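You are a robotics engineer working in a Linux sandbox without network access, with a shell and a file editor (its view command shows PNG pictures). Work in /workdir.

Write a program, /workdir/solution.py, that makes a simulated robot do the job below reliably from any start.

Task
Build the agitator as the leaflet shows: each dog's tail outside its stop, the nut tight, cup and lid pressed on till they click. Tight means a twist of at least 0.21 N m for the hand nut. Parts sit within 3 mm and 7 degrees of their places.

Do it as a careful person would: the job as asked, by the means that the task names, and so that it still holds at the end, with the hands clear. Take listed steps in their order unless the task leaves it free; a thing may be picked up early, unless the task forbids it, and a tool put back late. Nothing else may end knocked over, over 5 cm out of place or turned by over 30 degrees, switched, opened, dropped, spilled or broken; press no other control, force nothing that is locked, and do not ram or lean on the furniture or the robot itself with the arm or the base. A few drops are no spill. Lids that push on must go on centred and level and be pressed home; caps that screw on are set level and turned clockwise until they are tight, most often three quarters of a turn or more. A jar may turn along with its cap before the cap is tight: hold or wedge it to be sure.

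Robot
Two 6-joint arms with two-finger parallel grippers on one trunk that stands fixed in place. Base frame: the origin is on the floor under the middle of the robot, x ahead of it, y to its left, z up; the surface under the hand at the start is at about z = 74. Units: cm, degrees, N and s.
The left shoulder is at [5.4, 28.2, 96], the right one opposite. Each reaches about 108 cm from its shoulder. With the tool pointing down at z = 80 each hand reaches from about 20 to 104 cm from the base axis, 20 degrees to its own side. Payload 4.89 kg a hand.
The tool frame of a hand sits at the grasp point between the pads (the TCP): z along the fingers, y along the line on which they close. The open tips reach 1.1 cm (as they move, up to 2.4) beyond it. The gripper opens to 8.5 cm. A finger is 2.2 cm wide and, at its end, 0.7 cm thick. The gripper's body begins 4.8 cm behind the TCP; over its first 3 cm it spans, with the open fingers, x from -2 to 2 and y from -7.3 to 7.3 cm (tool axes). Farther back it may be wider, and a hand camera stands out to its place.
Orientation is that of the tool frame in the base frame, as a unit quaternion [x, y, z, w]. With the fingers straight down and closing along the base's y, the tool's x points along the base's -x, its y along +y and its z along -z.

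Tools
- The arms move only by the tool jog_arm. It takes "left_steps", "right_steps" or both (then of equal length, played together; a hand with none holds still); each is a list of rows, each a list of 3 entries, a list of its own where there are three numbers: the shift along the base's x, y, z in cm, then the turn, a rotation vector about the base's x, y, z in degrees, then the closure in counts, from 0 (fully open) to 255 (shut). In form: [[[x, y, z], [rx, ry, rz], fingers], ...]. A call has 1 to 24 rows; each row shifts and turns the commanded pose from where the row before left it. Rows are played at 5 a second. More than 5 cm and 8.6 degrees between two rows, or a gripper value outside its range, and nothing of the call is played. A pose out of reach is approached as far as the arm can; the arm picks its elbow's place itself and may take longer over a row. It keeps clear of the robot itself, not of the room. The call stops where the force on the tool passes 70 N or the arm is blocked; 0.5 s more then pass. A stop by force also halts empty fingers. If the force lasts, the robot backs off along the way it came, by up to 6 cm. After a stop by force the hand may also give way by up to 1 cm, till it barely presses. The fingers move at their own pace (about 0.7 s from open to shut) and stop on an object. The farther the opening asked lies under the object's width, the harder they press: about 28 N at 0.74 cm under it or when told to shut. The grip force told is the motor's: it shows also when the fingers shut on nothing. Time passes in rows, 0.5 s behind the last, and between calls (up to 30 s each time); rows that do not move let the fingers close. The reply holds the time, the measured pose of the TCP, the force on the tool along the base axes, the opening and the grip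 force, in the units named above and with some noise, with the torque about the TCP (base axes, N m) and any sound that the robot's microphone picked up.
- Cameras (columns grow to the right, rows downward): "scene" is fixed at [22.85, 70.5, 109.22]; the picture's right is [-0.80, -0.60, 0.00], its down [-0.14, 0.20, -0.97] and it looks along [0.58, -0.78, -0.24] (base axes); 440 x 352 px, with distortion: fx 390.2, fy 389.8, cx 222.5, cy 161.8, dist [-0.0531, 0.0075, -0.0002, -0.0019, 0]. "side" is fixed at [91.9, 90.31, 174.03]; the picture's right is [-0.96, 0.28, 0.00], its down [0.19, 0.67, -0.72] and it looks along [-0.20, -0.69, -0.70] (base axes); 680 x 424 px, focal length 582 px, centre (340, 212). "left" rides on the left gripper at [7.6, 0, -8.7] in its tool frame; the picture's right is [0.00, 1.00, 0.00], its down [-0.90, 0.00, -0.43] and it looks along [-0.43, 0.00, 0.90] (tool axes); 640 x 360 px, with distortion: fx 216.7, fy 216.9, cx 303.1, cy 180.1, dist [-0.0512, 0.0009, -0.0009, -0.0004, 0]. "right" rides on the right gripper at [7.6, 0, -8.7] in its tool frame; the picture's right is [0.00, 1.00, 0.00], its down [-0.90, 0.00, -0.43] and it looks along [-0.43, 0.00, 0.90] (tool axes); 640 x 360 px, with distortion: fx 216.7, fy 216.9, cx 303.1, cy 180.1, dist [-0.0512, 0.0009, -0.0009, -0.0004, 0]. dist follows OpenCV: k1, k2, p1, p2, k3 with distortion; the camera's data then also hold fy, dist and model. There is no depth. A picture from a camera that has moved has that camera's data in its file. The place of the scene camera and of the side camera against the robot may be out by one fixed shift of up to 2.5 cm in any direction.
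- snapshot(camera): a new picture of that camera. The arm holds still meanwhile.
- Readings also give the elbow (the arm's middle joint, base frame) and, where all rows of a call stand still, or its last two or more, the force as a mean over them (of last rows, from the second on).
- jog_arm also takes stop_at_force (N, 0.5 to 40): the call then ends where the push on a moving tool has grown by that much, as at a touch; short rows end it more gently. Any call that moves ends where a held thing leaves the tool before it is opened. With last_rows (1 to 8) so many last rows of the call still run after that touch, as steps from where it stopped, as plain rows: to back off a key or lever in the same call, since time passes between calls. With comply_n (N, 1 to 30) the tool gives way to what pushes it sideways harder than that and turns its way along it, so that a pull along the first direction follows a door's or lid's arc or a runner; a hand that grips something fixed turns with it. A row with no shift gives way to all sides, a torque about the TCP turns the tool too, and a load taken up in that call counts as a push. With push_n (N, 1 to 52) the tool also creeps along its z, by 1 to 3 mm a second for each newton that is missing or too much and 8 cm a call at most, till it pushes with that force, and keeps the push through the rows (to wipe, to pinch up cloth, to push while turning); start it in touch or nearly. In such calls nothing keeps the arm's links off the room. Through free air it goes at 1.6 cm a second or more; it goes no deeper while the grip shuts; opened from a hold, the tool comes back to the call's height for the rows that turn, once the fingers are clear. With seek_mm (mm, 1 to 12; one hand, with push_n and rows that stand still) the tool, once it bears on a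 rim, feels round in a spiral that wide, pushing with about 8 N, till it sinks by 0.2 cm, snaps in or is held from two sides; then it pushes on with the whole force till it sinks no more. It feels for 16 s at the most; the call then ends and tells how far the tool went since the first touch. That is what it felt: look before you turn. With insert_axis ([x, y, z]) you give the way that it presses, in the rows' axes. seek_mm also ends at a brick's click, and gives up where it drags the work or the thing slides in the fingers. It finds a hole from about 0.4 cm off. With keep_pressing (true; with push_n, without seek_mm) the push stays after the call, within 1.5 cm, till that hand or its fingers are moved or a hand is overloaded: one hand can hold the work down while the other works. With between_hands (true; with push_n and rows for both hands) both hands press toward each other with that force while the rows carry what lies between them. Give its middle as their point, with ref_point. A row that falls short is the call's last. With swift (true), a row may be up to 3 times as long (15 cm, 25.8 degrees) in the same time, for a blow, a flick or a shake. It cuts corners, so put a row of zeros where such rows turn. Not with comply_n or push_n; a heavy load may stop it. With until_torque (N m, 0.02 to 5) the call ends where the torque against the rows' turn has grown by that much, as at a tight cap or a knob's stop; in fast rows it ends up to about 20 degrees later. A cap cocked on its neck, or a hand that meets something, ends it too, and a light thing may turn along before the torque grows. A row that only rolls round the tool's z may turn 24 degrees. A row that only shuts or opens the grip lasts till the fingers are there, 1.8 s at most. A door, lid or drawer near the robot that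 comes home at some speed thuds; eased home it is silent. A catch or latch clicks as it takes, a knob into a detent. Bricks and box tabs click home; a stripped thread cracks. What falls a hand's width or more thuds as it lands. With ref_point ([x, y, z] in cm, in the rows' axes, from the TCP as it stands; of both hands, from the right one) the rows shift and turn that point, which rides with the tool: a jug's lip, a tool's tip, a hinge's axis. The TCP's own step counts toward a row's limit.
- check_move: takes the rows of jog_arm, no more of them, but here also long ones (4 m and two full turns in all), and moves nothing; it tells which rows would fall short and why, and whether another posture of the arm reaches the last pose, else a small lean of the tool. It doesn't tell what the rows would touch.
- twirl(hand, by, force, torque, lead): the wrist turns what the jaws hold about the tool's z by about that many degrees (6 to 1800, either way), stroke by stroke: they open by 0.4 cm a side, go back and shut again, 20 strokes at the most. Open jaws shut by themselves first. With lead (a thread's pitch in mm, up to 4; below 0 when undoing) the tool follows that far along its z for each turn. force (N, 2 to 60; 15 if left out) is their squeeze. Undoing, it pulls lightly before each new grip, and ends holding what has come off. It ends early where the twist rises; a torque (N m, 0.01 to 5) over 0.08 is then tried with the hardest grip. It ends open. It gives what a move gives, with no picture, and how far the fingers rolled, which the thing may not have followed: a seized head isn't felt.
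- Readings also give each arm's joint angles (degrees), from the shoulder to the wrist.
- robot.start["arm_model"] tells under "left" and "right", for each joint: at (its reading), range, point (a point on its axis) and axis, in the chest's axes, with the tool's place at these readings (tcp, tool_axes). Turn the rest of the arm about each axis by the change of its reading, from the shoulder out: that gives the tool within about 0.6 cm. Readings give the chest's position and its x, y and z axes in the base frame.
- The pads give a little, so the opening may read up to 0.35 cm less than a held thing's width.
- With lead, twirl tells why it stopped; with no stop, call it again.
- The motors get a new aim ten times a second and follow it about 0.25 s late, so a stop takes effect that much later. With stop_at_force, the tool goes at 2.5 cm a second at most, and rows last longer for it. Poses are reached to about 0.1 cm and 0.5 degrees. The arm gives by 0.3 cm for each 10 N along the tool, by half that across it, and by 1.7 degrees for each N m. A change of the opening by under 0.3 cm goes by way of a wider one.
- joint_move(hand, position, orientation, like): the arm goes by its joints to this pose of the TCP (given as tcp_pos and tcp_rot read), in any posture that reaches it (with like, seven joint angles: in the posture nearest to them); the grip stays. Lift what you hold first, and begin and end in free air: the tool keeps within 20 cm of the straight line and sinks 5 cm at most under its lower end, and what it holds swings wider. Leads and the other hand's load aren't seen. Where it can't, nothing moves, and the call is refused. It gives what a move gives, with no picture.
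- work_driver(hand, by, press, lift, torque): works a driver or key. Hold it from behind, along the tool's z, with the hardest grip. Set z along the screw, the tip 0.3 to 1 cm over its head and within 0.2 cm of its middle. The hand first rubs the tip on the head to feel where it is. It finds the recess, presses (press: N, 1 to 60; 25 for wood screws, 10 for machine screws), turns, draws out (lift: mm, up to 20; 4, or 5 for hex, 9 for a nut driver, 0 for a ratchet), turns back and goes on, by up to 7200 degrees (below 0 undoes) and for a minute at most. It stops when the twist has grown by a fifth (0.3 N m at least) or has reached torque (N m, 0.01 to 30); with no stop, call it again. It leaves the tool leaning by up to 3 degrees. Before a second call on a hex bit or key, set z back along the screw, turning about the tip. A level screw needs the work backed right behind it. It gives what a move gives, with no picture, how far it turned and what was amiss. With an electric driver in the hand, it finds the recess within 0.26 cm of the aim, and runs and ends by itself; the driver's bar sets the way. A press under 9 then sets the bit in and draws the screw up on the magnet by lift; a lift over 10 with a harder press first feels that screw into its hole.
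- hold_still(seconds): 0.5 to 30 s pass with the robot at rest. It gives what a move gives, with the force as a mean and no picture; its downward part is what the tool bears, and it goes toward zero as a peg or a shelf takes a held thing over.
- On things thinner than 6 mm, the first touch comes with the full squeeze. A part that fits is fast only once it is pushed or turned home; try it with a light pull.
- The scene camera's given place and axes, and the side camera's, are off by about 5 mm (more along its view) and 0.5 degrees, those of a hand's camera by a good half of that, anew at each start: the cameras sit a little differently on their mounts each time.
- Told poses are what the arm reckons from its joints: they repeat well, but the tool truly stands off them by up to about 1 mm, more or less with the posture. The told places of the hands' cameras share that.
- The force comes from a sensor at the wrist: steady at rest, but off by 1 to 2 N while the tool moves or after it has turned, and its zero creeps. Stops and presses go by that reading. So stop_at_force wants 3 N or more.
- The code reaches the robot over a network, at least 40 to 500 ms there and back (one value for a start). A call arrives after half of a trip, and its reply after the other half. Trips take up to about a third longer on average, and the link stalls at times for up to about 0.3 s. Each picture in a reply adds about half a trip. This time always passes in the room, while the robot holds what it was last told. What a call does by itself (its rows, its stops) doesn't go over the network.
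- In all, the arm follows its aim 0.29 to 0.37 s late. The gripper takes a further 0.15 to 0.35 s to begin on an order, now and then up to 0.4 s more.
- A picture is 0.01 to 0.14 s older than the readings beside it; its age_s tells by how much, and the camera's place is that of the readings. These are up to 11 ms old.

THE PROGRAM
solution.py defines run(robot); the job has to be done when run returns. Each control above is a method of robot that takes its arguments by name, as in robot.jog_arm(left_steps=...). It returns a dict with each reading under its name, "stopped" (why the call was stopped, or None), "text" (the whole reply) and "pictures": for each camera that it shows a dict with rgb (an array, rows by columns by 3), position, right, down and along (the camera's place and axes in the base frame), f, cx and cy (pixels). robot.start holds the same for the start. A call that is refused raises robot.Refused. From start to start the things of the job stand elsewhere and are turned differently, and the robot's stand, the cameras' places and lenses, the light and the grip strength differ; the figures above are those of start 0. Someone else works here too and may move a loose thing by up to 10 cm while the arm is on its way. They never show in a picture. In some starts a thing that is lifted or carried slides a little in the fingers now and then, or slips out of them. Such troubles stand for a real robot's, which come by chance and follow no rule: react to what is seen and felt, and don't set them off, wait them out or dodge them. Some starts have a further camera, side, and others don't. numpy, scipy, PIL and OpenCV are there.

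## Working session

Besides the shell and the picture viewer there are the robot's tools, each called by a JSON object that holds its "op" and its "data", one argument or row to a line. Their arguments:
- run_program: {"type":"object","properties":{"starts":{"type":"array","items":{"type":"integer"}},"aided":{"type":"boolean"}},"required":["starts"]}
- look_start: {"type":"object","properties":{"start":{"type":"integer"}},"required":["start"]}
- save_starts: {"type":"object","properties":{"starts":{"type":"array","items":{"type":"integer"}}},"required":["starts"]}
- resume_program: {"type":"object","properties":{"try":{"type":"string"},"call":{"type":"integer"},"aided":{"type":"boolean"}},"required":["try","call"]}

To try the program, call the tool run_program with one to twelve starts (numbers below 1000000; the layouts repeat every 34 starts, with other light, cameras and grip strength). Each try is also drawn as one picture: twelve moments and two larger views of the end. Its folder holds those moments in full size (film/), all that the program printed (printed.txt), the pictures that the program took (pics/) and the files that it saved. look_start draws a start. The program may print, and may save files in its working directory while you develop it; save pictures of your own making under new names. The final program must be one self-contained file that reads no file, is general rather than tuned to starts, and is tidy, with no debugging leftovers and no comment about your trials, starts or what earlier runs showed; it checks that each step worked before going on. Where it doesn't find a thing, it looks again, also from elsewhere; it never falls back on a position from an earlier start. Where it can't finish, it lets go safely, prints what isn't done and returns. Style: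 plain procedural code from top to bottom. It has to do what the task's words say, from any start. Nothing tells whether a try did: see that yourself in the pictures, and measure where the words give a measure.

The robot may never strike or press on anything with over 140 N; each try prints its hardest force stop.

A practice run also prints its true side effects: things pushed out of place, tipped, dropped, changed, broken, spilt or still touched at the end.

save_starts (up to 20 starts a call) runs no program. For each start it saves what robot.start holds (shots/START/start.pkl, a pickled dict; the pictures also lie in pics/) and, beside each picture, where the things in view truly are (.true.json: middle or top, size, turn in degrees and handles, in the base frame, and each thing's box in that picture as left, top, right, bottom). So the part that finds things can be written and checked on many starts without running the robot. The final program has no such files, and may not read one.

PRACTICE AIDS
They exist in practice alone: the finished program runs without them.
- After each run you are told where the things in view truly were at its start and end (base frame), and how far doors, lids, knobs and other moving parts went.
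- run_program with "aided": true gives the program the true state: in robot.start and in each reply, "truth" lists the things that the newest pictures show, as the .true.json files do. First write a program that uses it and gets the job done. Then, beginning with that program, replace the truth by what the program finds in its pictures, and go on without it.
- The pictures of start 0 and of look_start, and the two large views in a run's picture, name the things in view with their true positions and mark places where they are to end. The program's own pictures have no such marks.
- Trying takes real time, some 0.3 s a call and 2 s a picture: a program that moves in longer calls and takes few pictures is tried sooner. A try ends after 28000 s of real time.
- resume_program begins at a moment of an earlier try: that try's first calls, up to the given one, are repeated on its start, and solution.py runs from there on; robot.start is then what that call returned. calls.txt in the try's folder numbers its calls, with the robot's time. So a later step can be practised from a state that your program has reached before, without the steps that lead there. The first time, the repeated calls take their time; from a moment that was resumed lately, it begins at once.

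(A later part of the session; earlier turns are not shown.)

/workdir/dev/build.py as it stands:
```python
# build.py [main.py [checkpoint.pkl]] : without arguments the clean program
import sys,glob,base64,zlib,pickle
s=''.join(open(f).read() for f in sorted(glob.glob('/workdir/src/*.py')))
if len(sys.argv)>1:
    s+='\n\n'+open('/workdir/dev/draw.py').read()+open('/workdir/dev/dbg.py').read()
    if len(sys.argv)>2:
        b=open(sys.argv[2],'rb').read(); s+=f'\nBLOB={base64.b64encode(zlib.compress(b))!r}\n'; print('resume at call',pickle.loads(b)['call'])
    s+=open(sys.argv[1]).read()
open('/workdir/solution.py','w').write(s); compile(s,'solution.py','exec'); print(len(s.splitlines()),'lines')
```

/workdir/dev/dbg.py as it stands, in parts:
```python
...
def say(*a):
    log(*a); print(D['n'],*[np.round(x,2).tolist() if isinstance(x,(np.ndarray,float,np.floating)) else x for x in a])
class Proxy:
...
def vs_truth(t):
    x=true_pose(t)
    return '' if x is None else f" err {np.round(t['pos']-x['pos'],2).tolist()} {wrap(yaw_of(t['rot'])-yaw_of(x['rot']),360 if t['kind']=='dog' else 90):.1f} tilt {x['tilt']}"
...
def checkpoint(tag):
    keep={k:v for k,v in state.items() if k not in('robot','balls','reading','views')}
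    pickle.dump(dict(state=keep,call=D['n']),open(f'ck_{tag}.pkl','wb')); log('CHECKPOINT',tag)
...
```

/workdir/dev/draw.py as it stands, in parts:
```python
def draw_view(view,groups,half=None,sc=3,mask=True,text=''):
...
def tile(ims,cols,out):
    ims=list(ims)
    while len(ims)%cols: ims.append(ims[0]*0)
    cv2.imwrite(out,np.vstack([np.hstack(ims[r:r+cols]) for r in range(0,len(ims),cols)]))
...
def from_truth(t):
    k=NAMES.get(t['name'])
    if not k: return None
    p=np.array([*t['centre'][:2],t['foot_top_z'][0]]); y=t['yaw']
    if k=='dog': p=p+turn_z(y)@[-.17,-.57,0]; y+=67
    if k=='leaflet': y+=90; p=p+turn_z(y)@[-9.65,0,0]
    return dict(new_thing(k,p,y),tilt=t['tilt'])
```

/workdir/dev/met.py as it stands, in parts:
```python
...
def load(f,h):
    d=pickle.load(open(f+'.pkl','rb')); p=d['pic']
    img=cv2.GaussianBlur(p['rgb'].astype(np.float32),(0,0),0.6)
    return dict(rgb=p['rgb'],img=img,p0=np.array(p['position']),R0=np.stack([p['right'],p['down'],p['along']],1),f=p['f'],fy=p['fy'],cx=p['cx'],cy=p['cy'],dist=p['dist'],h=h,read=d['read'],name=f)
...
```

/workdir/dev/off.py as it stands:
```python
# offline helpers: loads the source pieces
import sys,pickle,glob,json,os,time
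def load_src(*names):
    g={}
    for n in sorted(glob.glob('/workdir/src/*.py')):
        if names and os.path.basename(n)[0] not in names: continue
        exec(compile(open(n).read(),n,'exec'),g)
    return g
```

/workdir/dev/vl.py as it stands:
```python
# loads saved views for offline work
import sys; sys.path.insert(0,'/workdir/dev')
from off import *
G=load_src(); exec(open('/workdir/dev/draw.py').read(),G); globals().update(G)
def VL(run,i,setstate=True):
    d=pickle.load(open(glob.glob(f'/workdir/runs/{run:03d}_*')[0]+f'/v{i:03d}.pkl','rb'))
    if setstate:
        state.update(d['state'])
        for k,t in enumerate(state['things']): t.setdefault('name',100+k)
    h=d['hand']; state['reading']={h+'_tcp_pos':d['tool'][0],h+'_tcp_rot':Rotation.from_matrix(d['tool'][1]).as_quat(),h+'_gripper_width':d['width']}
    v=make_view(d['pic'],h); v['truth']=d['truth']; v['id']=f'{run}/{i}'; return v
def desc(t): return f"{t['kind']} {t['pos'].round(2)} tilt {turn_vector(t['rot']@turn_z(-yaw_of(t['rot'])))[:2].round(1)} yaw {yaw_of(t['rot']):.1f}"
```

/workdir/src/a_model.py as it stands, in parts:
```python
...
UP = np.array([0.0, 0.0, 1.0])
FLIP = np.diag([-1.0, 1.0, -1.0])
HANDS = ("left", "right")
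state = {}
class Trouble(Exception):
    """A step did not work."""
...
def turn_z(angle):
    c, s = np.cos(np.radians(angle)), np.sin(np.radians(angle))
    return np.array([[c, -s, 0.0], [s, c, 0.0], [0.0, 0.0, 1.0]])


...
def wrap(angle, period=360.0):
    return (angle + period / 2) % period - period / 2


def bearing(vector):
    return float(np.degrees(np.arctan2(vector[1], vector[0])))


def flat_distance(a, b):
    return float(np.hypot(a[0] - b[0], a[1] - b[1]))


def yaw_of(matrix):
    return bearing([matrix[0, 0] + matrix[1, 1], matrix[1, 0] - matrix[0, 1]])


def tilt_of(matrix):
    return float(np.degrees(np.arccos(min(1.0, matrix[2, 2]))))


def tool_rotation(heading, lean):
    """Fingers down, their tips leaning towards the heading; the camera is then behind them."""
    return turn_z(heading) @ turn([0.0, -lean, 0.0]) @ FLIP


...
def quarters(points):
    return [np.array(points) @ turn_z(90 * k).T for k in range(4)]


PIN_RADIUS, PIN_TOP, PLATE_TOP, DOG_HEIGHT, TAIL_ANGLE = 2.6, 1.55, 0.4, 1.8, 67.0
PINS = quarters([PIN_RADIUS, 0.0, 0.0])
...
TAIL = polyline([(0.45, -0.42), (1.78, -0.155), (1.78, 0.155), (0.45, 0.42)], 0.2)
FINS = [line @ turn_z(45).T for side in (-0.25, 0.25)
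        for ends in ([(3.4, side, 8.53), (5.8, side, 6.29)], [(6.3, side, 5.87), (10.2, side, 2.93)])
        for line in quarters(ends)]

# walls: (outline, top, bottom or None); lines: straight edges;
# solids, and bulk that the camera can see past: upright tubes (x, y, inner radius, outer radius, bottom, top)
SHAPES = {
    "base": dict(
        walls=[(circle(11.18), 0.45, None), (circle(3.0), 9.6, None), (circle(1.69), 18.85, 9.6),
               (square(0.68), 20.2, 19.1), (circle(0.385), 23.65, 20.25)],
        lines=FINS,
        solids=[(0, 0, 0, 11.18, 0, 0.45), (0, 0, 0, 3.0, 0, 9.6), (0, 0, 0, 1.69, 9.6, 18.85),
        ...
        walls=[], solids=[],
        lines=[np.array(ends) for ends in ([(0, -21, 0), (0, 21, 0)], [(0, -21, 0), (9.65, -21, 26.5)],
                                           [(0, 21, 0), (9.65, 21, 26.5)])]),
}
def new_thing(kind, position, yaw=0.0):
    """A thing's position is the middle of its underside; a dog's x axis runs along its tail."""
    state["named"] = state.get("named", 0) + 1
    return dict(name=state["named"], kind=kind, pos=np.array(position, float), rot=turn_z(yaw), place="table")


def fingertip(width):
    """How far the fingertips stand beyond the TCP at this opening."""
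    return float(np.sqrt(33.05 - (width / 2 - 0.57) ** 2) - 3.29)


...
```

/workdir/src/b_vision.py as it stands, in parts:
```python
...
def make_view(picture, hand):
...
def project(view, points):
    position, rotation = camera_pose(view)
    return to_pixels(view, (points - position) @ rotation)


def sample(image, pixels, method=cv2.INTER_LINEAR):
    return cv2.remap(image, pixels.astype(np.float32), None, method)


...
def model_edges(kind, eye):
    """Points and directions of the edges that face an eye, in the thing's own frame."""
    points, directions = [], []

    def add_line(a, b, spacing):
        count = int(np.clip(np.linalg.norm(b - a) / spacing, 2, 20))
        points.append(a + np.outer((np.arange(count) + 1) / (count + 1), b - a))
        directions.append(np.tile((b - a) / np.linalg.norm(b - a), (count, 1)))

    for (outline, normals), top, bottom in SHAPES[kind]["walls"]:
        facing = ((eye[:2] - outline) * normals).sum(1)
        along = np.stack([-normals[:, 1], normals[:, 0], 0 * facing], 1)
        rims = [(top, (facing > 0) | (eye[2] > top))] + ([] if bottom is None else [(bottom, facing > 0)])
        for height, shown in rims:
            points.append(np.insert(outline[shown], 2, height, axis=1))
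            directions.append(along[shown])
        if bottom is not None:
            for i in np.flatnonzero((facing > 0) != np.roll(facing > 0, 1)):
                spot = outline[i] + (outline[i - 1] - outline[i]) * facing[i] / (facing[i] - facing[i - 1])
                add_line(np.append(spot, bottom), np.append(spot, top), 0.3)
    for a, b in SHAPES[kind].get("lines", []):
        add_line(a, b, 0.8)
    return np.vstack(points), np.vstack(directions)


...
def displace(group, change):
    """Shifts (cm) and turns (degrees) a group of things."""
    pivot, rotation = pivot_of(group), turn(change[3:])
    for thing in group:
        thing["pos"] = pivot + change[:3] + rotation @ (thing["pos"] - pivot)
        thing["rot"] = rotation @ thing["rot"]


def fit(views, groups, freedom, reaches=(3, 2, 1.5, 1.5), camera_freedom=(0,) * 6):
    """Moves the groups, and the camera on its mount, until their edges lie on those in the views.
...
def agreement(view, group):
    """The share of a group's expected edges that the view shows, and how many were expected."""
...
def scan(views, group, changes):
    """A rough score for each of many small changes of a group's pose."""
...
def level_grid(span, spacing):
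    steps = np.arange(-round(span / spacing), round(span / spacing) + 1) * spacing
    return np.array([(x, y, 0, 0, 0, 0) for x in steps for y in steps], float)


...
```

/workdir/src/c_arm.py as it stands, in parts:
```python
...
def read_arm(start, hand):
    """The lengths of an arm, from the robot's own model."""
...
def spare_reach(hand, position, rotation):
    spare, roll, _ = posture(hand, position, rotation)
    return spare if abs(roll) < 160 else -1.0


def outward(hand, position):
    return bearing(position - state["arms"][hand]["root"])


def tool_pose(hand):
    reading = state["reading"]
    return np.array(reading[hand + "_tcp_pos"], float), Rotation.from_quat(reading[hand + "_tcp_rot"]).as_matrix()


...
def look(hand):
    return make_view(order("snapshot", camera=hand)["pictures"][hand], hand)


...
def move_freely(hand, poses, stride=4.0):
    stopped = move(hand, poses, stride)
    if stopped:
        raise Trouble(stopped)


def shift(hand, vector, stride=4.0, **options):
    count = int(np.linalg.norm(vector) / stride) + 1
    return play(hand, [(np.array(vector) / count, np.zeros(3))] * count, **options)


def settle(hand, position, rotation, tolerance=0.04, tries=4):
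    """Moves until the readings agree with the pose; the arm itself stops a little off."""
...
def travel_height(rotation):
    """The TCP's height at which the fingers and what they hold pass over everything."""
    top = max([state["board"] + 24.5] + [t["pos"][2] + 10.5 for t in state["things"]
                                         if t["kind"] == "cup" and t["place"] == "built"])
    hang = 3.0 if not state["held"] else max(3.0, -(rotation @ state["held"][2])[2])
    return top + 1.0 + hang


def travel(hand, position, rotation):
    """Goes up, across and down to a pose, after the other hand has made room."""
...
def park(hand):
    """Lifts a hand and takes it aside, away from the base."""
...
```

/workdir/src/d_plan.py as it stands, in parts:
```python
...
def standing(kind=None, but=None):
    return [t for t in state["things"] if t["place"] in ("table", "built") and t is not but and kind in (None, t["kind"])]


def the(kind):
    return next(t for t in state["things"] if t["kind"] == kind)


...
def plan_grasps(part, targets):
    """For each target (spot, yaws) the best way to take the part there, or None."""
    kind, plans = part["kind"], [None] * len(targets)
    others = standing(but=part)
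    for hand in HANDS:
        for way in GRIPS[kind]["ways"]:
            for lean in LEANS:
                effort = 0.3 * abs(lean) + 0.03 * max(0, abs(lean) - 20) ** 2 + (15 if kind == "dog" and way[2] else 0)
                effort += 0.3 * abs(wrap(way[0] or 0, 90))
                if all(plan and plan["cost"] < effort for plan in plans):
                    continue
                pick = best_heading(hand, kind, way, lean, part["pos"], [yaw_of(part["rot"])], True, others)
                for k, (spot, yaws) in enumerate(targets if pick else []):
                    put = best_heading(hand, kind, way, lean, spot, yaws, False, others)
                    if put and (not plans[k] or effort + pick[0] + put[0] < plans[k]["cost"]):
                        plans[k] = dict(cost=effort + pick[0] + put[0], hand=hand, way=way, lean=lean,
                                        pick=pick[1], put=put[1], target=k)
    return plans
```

View /workdir/m.png

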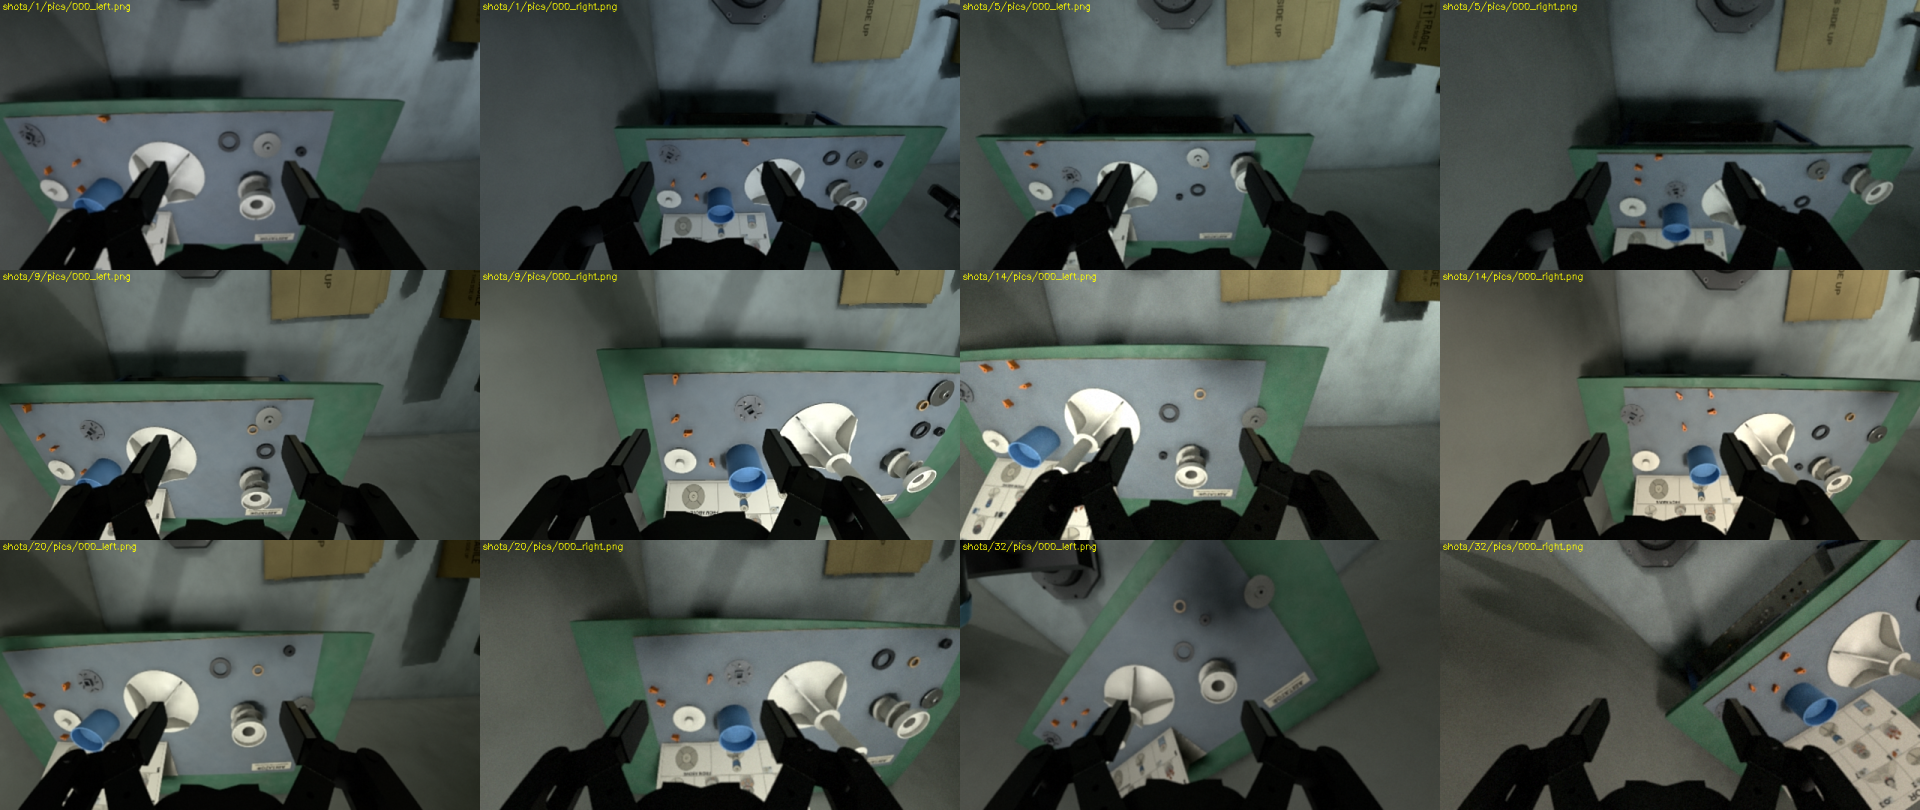

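```bash
cd /workdir && cat > dev/t5.py <<'E'
from vl import *
ck=pickle.load(open('/workdir/runs/009_start0/ck_cal.pkl','rb'))['state']; state.update(ck)
for k,t in enumerate(state['things']): t.setdefault('name',100+k)
print(state['camera_error'], desc(the('base')))
ims=[]
for i in (1,3,4,5,7,9,10,11):
    v=VL(9,i,False); ims.append(draw_view(v,[[the('base')]],half=100,sc=2.5 and 3,text=str(i))[50:550,50:550]); print(i,agreement(v,[the('base')]))
tile(ims,4,'/workdir/m.png')
E
python dev/t5.py
```

```text
{'left': array([ 0.17136688,  0.11123177,  0.00429839, -0.15248623, -0.22090555,
       -0.25400884]), 'right': array([ 0.11232131, -0.25975455, -0.37299057,  0.10491696,  0.21035313,
        0.02634244])} base [82.82 -3.63 74.9 ] tilt [0. 0.] yaw -91.6
1 (0.5691644523885764, 209)
3 (0.5739870767318435, 346)
4 (0.3521066535328323, 26)
5 (0.45759005839559547, 331)
7 (0.7872417267524381, 212)
9 (0.6719709661618034, 344)
10 (0.814022919011917, 32)
11 (0.7145616646192302, 332)
```

View /workdir/m.png

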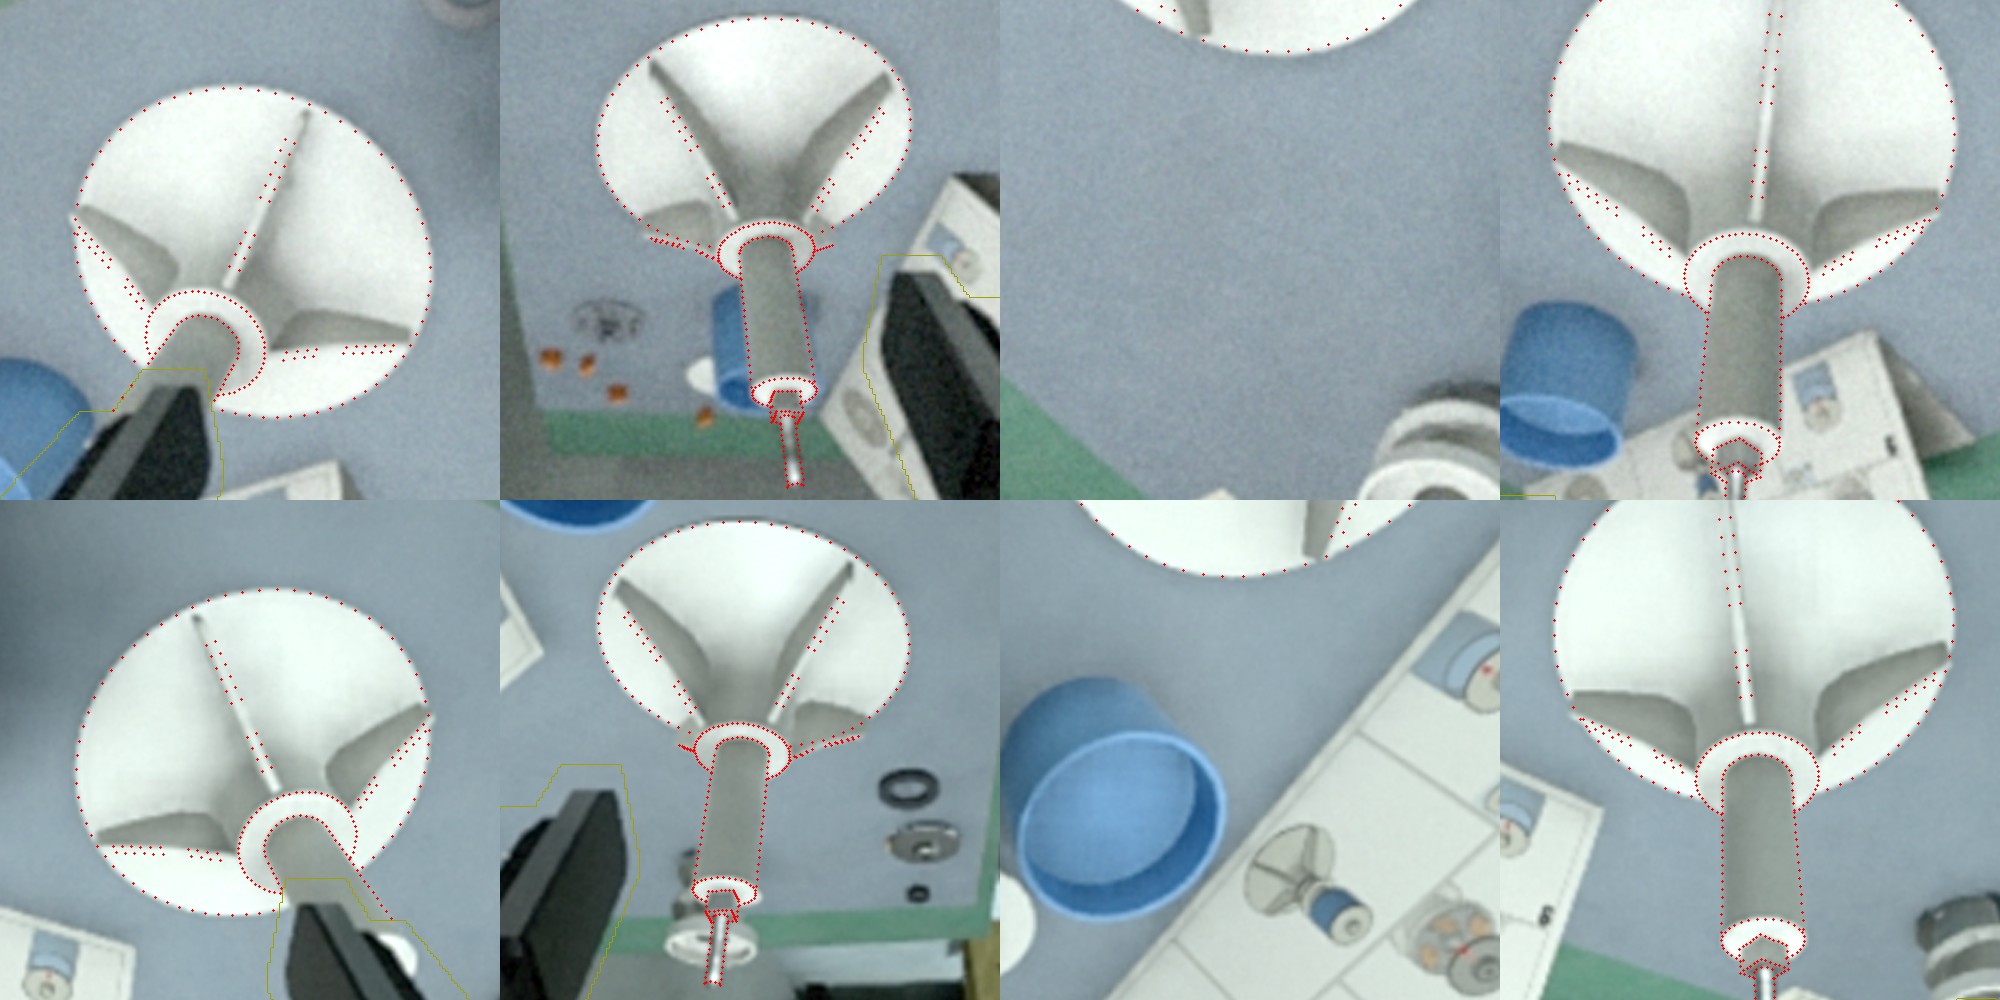

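```bash
cd /workdir && python - <<'E'
import re
p='src/a_model.py'; s=open(p).read()
s=s.replace('''FINS = [line @ turn_z(45).T for side in (-0.25, 0.25)
        for ends in ([(3.4, side, 8.53), (5.8, side, 6.29)], [(6.3, side, 5.87), (10.2, side, 2.93)])
        for line in quarters(ends)]

# walls: (outline, top, bottom or None); lines: straight edges;''','''FINS = [line @ turn_z(45).T for side in (-0.25, 0.25)
        for ends in ([(3.4, side, 8.53), (5.8, side, 6.29)], [(6.3, side, 5.87), (10.2, side, 2.93)])
        for line in quarters(ends + [(0.03, side, 0)])]

# walls: (outline, top, bottom or None); lines: straight edges (end, end, side from which they show);''')
s=s.replace('''        lines=[np.array(ends) for ends in ([(0, -21, 0), (0, 21, 0)], [(0, -21, 0), (9.65, -21, 26.5)],
                                           [(0, 21, 0), (9.65, 21, 26.5)])]),''','''        lines=[np.array(ends + [UP]) for ends in ([(0, -21, 0), (0, 21, 0)], [(0, -21, 0), (9.65, -21, 26.5)],
                                                  [(0, 21, 0), (9.65, 21, 26.5)])]),''')
open(p,'w').write(s)
p='src/b_vision.py'; s=open(p).read()
s=s.replace('''    for a, b in SHAPES[kind].get("lines", []):
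        add_line(a, b, 0.8)''','''    for a, b, side in SHAPES[kind].get("lines", []):
        if (eye - a) @ side > 0:
            add_line(a, b, 0.8)''')
open(p,'w').write(s)
E
cat > src/e_find.py <<'E'


# ---------------------------------------------------------------- finding the things

COUNTS = dict(ring=1, auger=1, cam=1, dog=4, disc=1, nut=1, cup=1, lid=1)
# the round edges (radius, height) that give each kind away, in the order in which they are sought
RIMS = dict(base=[(11.18, 0.45)], cup=[(4.6, 8.45)], auger=[(4.38, 9.65), (1.73, 8.5)], lid=[(4.745, 0.88)],
            disc=[(3.69, 1.0), (1.25, 2.15)], cam=[(3.79, 0.4), (0.85, 1.4)], ring=[(2.88, 0.85), (1.81, 0.85)],
            nut=[(1.39, 1.5), (1.39, 0.0)], dog=[(0.6, 1.8)])
# where the hands look from, about the base: ahead, aside, heading, lean
LOOKOUTS = ((-4, 14, 0, 0), (-8, 8, -10, 30), (-8, 22, -70, 20), (-6, 32, 20, -15), (-6, 22, 80, 15), (-12, 20, 140, 0))
CAMERA_PLAY = (0.4, 0.4, 0.4, 0.5, 0.5, 0.5)
CELL = 0.25


def level_map(centre, forward, ahead, aside):
    """The points of a level map; its columns run forward, its rows to the left."""
    x, y = np.meshgrid(np.arange(-ahead, ahead, CELL), np.arange(-aside, aside, CELL))
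    return (centre + np.dstack([x, y, 0 * x]) @ turn_z(forward).T).astype(np.float32)


def from_above(view, points):
    pixels = project(view, points)
    return sample(view["image"], pixels), sample(view["free"], pixels)


def rim_map(views, points, kind, blur):
    """How well the views show the round edges of a kind at each place."""
    score = 0
    for radius, height in RIMS[kind]:
        grain, seen = 0, 0
        for view in views:
            image, free = from_above(view, points + height * UP)
            gx, gy = (cv2.Sobel(image, -1, *order, scale=0.125) for order in ((1, 0), (0, 1)))
            weight = free / ((gx * gx + gy * gy).sum(2) + 8 * view["noise"] ** 2)
            grain = grain + np.dstack([(gx * gx - gy * gy).sum(2), 2 * (gx * gy).sum(2)]) * weight[..., None]
            seen = seen + free
        count = int((radius + 3 * blur) / CELL) + 1
        x, y = np.mgrid[-count:count + 1, -count:count + 1][::-1] * CELL
        band = np.exp(-0.5 * ((np.hypot(x, y) - radius) / blur) ** 2)
        band, angle = band / band.sum(), 2 * np.arctan2(y, x)
        match = sum(cv2.filter2D(grain[..., k], -1, band * wave(angle)) for k, wave in enumerate((np.cos, np.sin)))
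        score = score + match / (cv2.filter2D(seen, -1, band) + 1.5)
    return score / len(RIMS[kind])


def colour_map(views, points):
    """The mean colour at each place, as a multiple of the board's."""
    total, seen = 0.5, 0.5
    for view in views:
        image, free = from_above(view, points)
        near = (free > 0.9) & (np.linalg.norm(points - state["middle"], axis=2) < 30)
        if near.sum() > 2000:
            total = total + image / (np.median(image[near], axis=0) + 2) * free[..., None]
            seen = seen + free[..., None]
    return (total / seen + 0 * points).astype(np.float32)


def peaks(score, points, count):
    best = (score == cv2.dilate(score, np.ones((7, 7)))) & (score > 0)
    return points[best][np.argsort(-score[best])[:count]]


def free_places(points, radius):
    """Where a part of this radius would not stand in a thing that is known."""
    free = np.ones(points.shape[:2], bool)
    for thing in standing():
        x, y, _ = np.moveaxis((points - thing["pos"]) @ thing["rot"], 2, 0)
        if thing["kind"] == "leaflet":
            free &= (x < 0.5 - radius) | (abs(y) > 20.5 + radius)
        else:
            free &= np.hypot(x, y) > max(solid[3] for solid in SHAPES[thing["kind"]]["solids"]) + radius - 0.4
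    return free


def merit(views, group):
    """The share of a group's edges that the views show, all in all."""
    shares, counts = np.array([agreement(view, group) for view in views]).T
    return float(shares @ counts / (counts.sum() + 20))


def settle_on(views, thing, slack, reaches=(3, 2, 1.5)):
    """Turns and shifts a thing on the board until it suits the views; returns its merit."""
    period = dict(base=90, cam=90, dog=360).get(thing["kind"])
    if period:
        changes = np.vstack([level_grid(slack, 0.15) + [0, 0, 0, 0, 0, yaw] for yaw in np.arange(0, period, period / 36)])
        displace([thing], changes[scan(views, [thing], changes).argmax()])
    fit(views, [[thing]], (0.5, 0.5, 0, 0, 0, 5), reaches)
    return merit(views, [thing])


def find_base(views, points):
    """The likeliest base and its merit."""
    found = [new_thing("base", spot) for spot in peaks(rim_map(views, points, "base", 0.5), points, 3)]
    return max(((settle_on(views, base, 0.3, (7, 5, 3, 2)), base) for base in found),
               key=lambda pair: pair[0], default=(0.0, None))


def find_leaflet(views, points):
    """The leaflet shows as a long bright strip behind a darker one."""
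    bright = np.minimum(colour_map(views, points)[..., 0], 2.0)
    bright[~free_places(points, 1.0)] = 1.0
    x, y = np.mgrid[-96:97, -12:13][::-1] * CELL
    strip = (x > 0) & (abs(y) < 21)
    contrast = cv2.filter2D(bright, -1, strip / strip.sum() - ~strip / (~strip).sum())
    leaflet = new_thing("leaflet", peaks(contrast, points, 1)[0], state["forward"])
    fit(views, [[leaflet]], (1, 1, 0, 0, 0, 2), (8, 5, 3, 2))
    return leaflet


def find_parts(views, points):
    """Finds the parts that lie on the board, the large ones first."""
    for kind in list(RIMS)[1:]:
        wanted = COUNTS[kind] - len(standing(kind))
        if not wanted:
            continue
        if kind == "dog":
            colour = cv2.GaussianBlur(colour_map(views, points + 1.3 * UP), (0, 0), 1.5)
            score = (colour[..., 0] - colour[..., 2]) / (colour[..., 0] + colour[..., 2]) - 0.08
        else:
            score = rim_map(views, points, kind, 0.15)
        found = [new_thing(kind, spot) for spot in peaks(score * free_places(points, RIMS[kind][0][0]), points, wanted + 3)]
        merits = [settle_on(views, part, 0.75 if kind == "dog" else 0.15) for part in found]
        for k in np.argsort(merits)[::-1]:
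            if merits[k] > 0.3 and len(standing(kind)) < COUNTS[kind] \
                    and all(flat_distance(found[k]["pos"], other["pos"]) > 1.1 for other in standing(kind)):
                state["things"].append(found[k])


def look_round(variation):
    """Pictures of the whole board, from other places for each variation."""
    views = []
    for own, side in zip(HANDS, (1, -1)):
        hand = own if own in state["hands"] else state["hands"][0]
        for k, (ahead, aside, heading, lean) in enumerate(LOOKOUTS):
            position = state["middle"] + turn_z(state["forward"]) @ [ahead, side * aside, 0]
            position += min(variation, 2) * 3.0 * turn_z(137.5 * (variation + k))[:, 0]
            position[2] = travel_height(FLIP) + 0.5
            rotation = tool_rotation(outward(hand, position) + side * heading, lean)
            for _ in range(40):
                if spare_reach(hand, position, rotation) < 3:
                    position -= turn_z(outward(hand, position))[:, 0]
            travel(hand, position, rotation)
            views.append(look(hand))
    return views


def calibrate(views, groups, lift=0.0):
    """Finds how each hand's camera sits on its mount, from things seen from several sides."""
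    for reaches in ((7, 5, 3), (3, 2, 1.5)):
        for hand in state["hands"]:
            fit([view for view in views if view["hand"] == hand], groups, (0.4, 0.4, lift, 0, 0, 2), reaches, CAMERA_PLAY)
E
cat > dev/t6.py <<'E'
from vl import *
import json
ims=[]
for s in range(34):
    d=pickle.load(open(f'/workdir/shots/{s}/start.pkl','rb'))
    T=sum([json.load(open(f'/workdir/shots/{s}/pics/000_{c}.true.json'))['things'] for c in ('scene','left','right')],[])
    tb=from_truth([t for t in T if t['name']=='agitator base'][0])
    state.update(reading=d,things=[],camera_error={h:np.zeros(6) for h in HANDS})
    t0=time.time(); views=[make_view(d['pictures'][h],h) for h in HANDS]
    c=np.mean([tool_pose(h)[0] for h in HANDS],0); c[2]=75
    pts=level_map(c+15*turn_z(bearing(c))[:,0],bearing(c),45,70)
    sc=rim_map(views,pts,'base',.5); P=peaks(sc,pts,3); vals=np.sort(sc[(sc==cv2.dilate(sc,np.ones((7,7))))])[::-1][:3]
    m,b=find_base(views,pts)
    print(s,round(m,2),(b['pos']-tb['pos']).round(1),round(wrap(yaw_of(b['rot'])-yaw_of(tb['rot']),90),1),vals.round(2),[round(flat_distance(p,tb['pos']),1) for p in P],round(time.time()-t0,1))
E
python dev/t6.py
```

```text
0 0.55 [ 0.2 -0.7  0.1] -0.4 [0.19 0.12 0.11] [0.3, 45.6, 26.8] 0.4
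1 0.68 [-0.2 -0.2  0.1] -0.5 [0.33 0.13 0.12] [0.3, 34.6, 36.3] 0.3
2 0.48 [ 0.  -0.4  0.1] 0.6 [0.29 0.17 0.13] [0.1, 39.5, 28.5] 0.3
3 0.52 [-0.3 -0.4  0.1] -2.4 [0.23 0.13 0.12] [0.4, 22.5, 32.8] 0.3
4 0.56 [-0.9  0.2  0.1] 0.4 [0.27 0.13 0.1 ] [0.7, 27.0, 25.9] 0.3
5 0.47 [-0.4 -0.2  0.1] -3.1 [0.21 0.14 0.12] [0.2, 21.8, 49.4] 0.3
6 0.62 [-0.7 -0.2  0.1] 4.3 [0.26 0.16 0.14] [0.7, 34.9, 19.4] 0.3
7 0.64 [-0.2  0.   0.1] 1.7 [0.23 0.12 0.12] [0.3, 35.8, 45.2] 0.3
8 0.67 [-0.7 -0.4  0.1] 0.2 [0.29 0.12 0.11] [0.8, 34.5, 35.6] 0.3
9 0.62 [-0.6 -0.3  0.1] -0.5 [0.28 0.14 0.13] [0.4, 38.6, 29.7] 0.3
10 0.63 [-0.3  0.1  0.1] 0.5 [0.29 0.12 0.12] [0.6, 66.5, 27.3] 0.3
11 0.56 [-0.2 -0.6  0.1] -0.2 [0.26 0.12 0.11] [0.3, 11.3, 28.5] 0.4
12 0.61 [-0.7 -0.1  0.1] 5.3 [0.32 0.15 0.14] [0.7, 45.3, 11.8] 0.3
13 0.58 [-0.2 -0.2  0.1] -0.6 [0.3  0.15 0.14] [0.3, 44.1, 41.4] 0.3
14 0.35 [-0.5  0.4  0.1] 2.8 [0.22 0.13 0.1 ] [0.5, 35.8, 62.4] 0.3
15 0.57 [ 0.1 -0.6  0.1] 0.1 [0.3  0.13 0.12] [0.8, 67.3, 33.3] 0.3
16 0.46 [-0.3 -0.5  0.1] -1.1 [0.3  0.13 0.11] [0.2, 45.4, 30.3] 0.3
17 0.57 [ 0.1 -0.3  0.1] 0.5 [0.29 0.12 0.11] [0.2, 34.4, 34.3] 0.3
18 0.55 [-0.5  0.3  0.1] -1.7 [0.27 0.13 0.13] [0.3, 44.7, 28.3] 0.3
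19 0.51 [-0.2  0.2  0.1] 5.6 [0.27 0.13 0.12] [0.5, 11.6, 23.0] 0.3
20 0.77 [-0.4 -0.4  0.1] -0.0 [0.3  0.13 0.12] [0.6, 34.3, 28.5] 0.3
21 0.54 [-0.1  0.2  0.1] 0.8 [0.3  0.11 0.09] [0.4, 27.5, 38.8] 0.3
22 0.6 [-0.6 -0.1  0.1] -0.3 [0.3  0.12 0.11] [0.7, 40.7, 45.1] 0.3
23 0.59 [-0.4  0.1  0.1] 4.7 [0.3  0.12 0.11] [0.2, 32.2, 27.4] 0.3
24 0.53 [-0.1  0.3  0.1] 2.1 [0.21 0.12 0.12] [0.1, 45.8, 45.6] 0.3
25 0.7 [-0.1 -0.6  0.1] 0.6 [0.26 0.11 0.11] [0.6, 11.9, 36.4] 0.3
26 0.64 [-0.3 -0.1  0.1] 0.7 [0.25 0.13 0.12] [0.4, 27.1, 38.2] 0.3
27 0.7 [-0.7  0.1  0.1] 4.4 [0.24 0.14 0.12] [0.7, 12.0, 10.5] 0.3
28 0.62 [ 0.  -0.4  0.1] -0.5 [0.34 0.15 0.13] [0.5, 44.8, 28.2] 0.4
29 0.67 [-0.2 -0.   0.1] 0.3 [0.28 0.11 0.11] [0.2, 45.7, 21.8] 0.3
30 0.58 [-0.8  0.2  0.1] 8.6 [0.24 0.14 0.13] [0.6, 44.5, 10.1] 0.3
31 0.63 [-0.3 -0.   0.1] -0.8 [0.34 0.13 0.13] [0.2, 29.8, 29.0] 0.3
32 0.59 [-0.2 -0.3  0.1] 40.6 [0.31 0.12 0.11] [0.4, 37.1, 22.1] 0.3
33 0.54 [-0.2 -0.6  0.1] 3.3 [0.3 0.1 0.1] [0.6, 34.2, 27.5] 0.4
```

```bash
cd /workdir && python - <<'E'
p='src/e_find.py'; s=open(p).read()
a=s.index('def find_leaflet'); b=s.index('def find_parts')
s=s[:a]+'''def find_leaflet(views, points):
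    """The leaflet shows as a long bright strip behind a darker one."""
    bright = np.where(free_places(points, 1.0), np.minimum(colour_map(views, points)[..., 0], 2.0), 1.0)
    cells, options = np.dstack(np.mgrid[-100:101, -50:51][::-1] * CELL), []
    for yaw in range(-20, 21, 2):
        x, y = np.moveaxis(cells @ turn_z(yaw)[:2, :2], 2, 0)
        strip = (x > 0) & (x < 3) & (abs(y) < 21)
        border = (abs(x) < 3) & (abs(y) < 24) & ~strip
        contrast = cv2.filter2D(bright, -1, strip / strip.sum() - border / border.sum())
        options.append((contrast.max(), yaw, tuple(points.reshape(-1, 3)[contrast.argmax()])))
    _, yaw, spot = max(options)
    leaflet = new_thing("leaflet", spot, state["forward"] + yaw)
    fit(views, [[leaflet]], (1, 1, 0, 0, 0, 2), (8, 5, 3, 2))
    return leaflet


'''+s[b:]
s+='''

def locate_base(start):
    """Finds the base roughly: in the first pictures, or else by looking out from higher up."""
    views = [make_view(start["pictures"][hand], hand) for hand in HANDS]
    centre = np.mean([tool_pose(hand)[0] for hand in HANDS], axis=0)
    centre[2], forward = state["board"], bearing(centre)
    points = level_map(centre + 15 * turn_z(forward)[:, 0], forward, 50, 80)
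    for swing in (0, -25, 25, None):
        score, base = find_base(views, points)
        if score > 0.28:
            state.update(middle=base["pos"].copy(), forward=bearing(base["pos"]))
            state["hands"] = [hand for hand in HANDS if can_serve(hand)]
            return
        if swing is not None:
            views = []
            for hand in HANDS:
                position = state["arms"][hand]["root"] + 52 * turn_z(forward + swing)[:, 0]
                position[2] = state["board"] + 38
                move_freely(hand, [(position, tool_rotation(forward + swing, 10))])
                views.append(look(hand))
    raise Trouble("the base is not to be seen")


def can_serve(hand):
    return spare_reach(hand, state["middle"] + 36 * UP, tool_rotation(outward(hand, state["middle"]), 30)) > 1


def feel_height(base):
    """Touches the top of the stud, which tells how high the board lies."""
    top = base["pos"] + STUD_TOP * UP
    hand, rotation = upright_hand(top + 6 * UP, 0)
    slope = np.tan(np.radians(tilt_of(rotation @ FLIP)))
    state["closure"][hand] = 255
    position = top - fingertip(0) * rotation[:, 2] + 0.3 * slope * UP
    travel(hand, position + 2.5 * UP, rotation)
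    settle(hand, position + 1.5 * UP, rotation, 0.1, 2)
    touched = shift(hand, -3.0 * UP, 0.1, stop_at_force=4)
    error = tool_pose(hand)[0][2] - position[2]
    shift(hand, 3.0 * UP)
    if not touched:
        raise Trouble("the stud is not where it was seen")
    state["board"] = base["pos"][2] = state["middle"][2] = base["pos"][2] + error
'''
open(p,'w').write(s)
p='src/d_plan.py'; s=open(p).read()
s=s.replace("    for hand in HANDS:\n        for way","    for hand in state[\"hands\"]:\n        for way")
s+='''

def upright_hand(spot, swing):
    """The hand that reaches a spot with the least lean, while it swings so far each way, and its rotation."""
    options = [(lean, -spare, hand) for hand in state["hands"] for lean in range(0, 41, 2)
               for spare in [spare_reach(hand, spot, tool_rotation(outward(hand, spot) + swing, lean))] if spare > 1.5]
    if not options:
        raise Trouble("the base is out of reach")
    lean, _, hand = min(options)
    return hand, tool_rotation(outward(hand, spot), lean)
'''
open(p,'w').write(s)
p='src/a_model.py'; s=open(p).read()
s=s.replace("PIN_RADIUS, PIN_TOP, PLATE_TOP, DOG_HEIGHT, TAIL_ANGLE = 2.6, 1.55, 0.4, 1.8, 67.0","STUD_TOP, PIN_RADIUS, PIN_TOP, PLATE_TOP, DOG_HEIGHT, TAIL_ANGLE = 23.8, 2.6, 1.55, 0.4, 1.8, 67.0")
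open(p,'w').write(s)
E
cat > dev/r.py <<'E'
def run(robot):
    D['truth']=robot.start['truth']
    state.update(robot=Proxy(robot),reading=robot.start,held=None,busy=None,balls={},closure=dict(left=0,right=0),board=75.0,things=[],
        camera_error={h:np.zeros(6) for h in HANDS},arms={h:read_arm(robot.start,h) for h in HANDS})
    D['quiet']=1
    locate_base(robot.start); checkpoint('located'); say(state['middle'],state['hands'])
    for h in HANDS: park(h)
    views=look_round(0)
    pts=level_map(state['middle'],state['forward'],35,65)
    m,base=find_base(views,pts); state['things']=[base]; calibrate(views,[[base]],1.0); settle_on(views,base,0.15); say(m,base['pos'],vs_truth(base),merit(views,[base]))
    feel_height(base); say('board',state['board'],tilt_of(tool_pose(state['busy'])[1]@FLIP),state['busy']); checkpoint('felt')
E
python dev/build.py dev/r.py
```

```text
1141 lines
```

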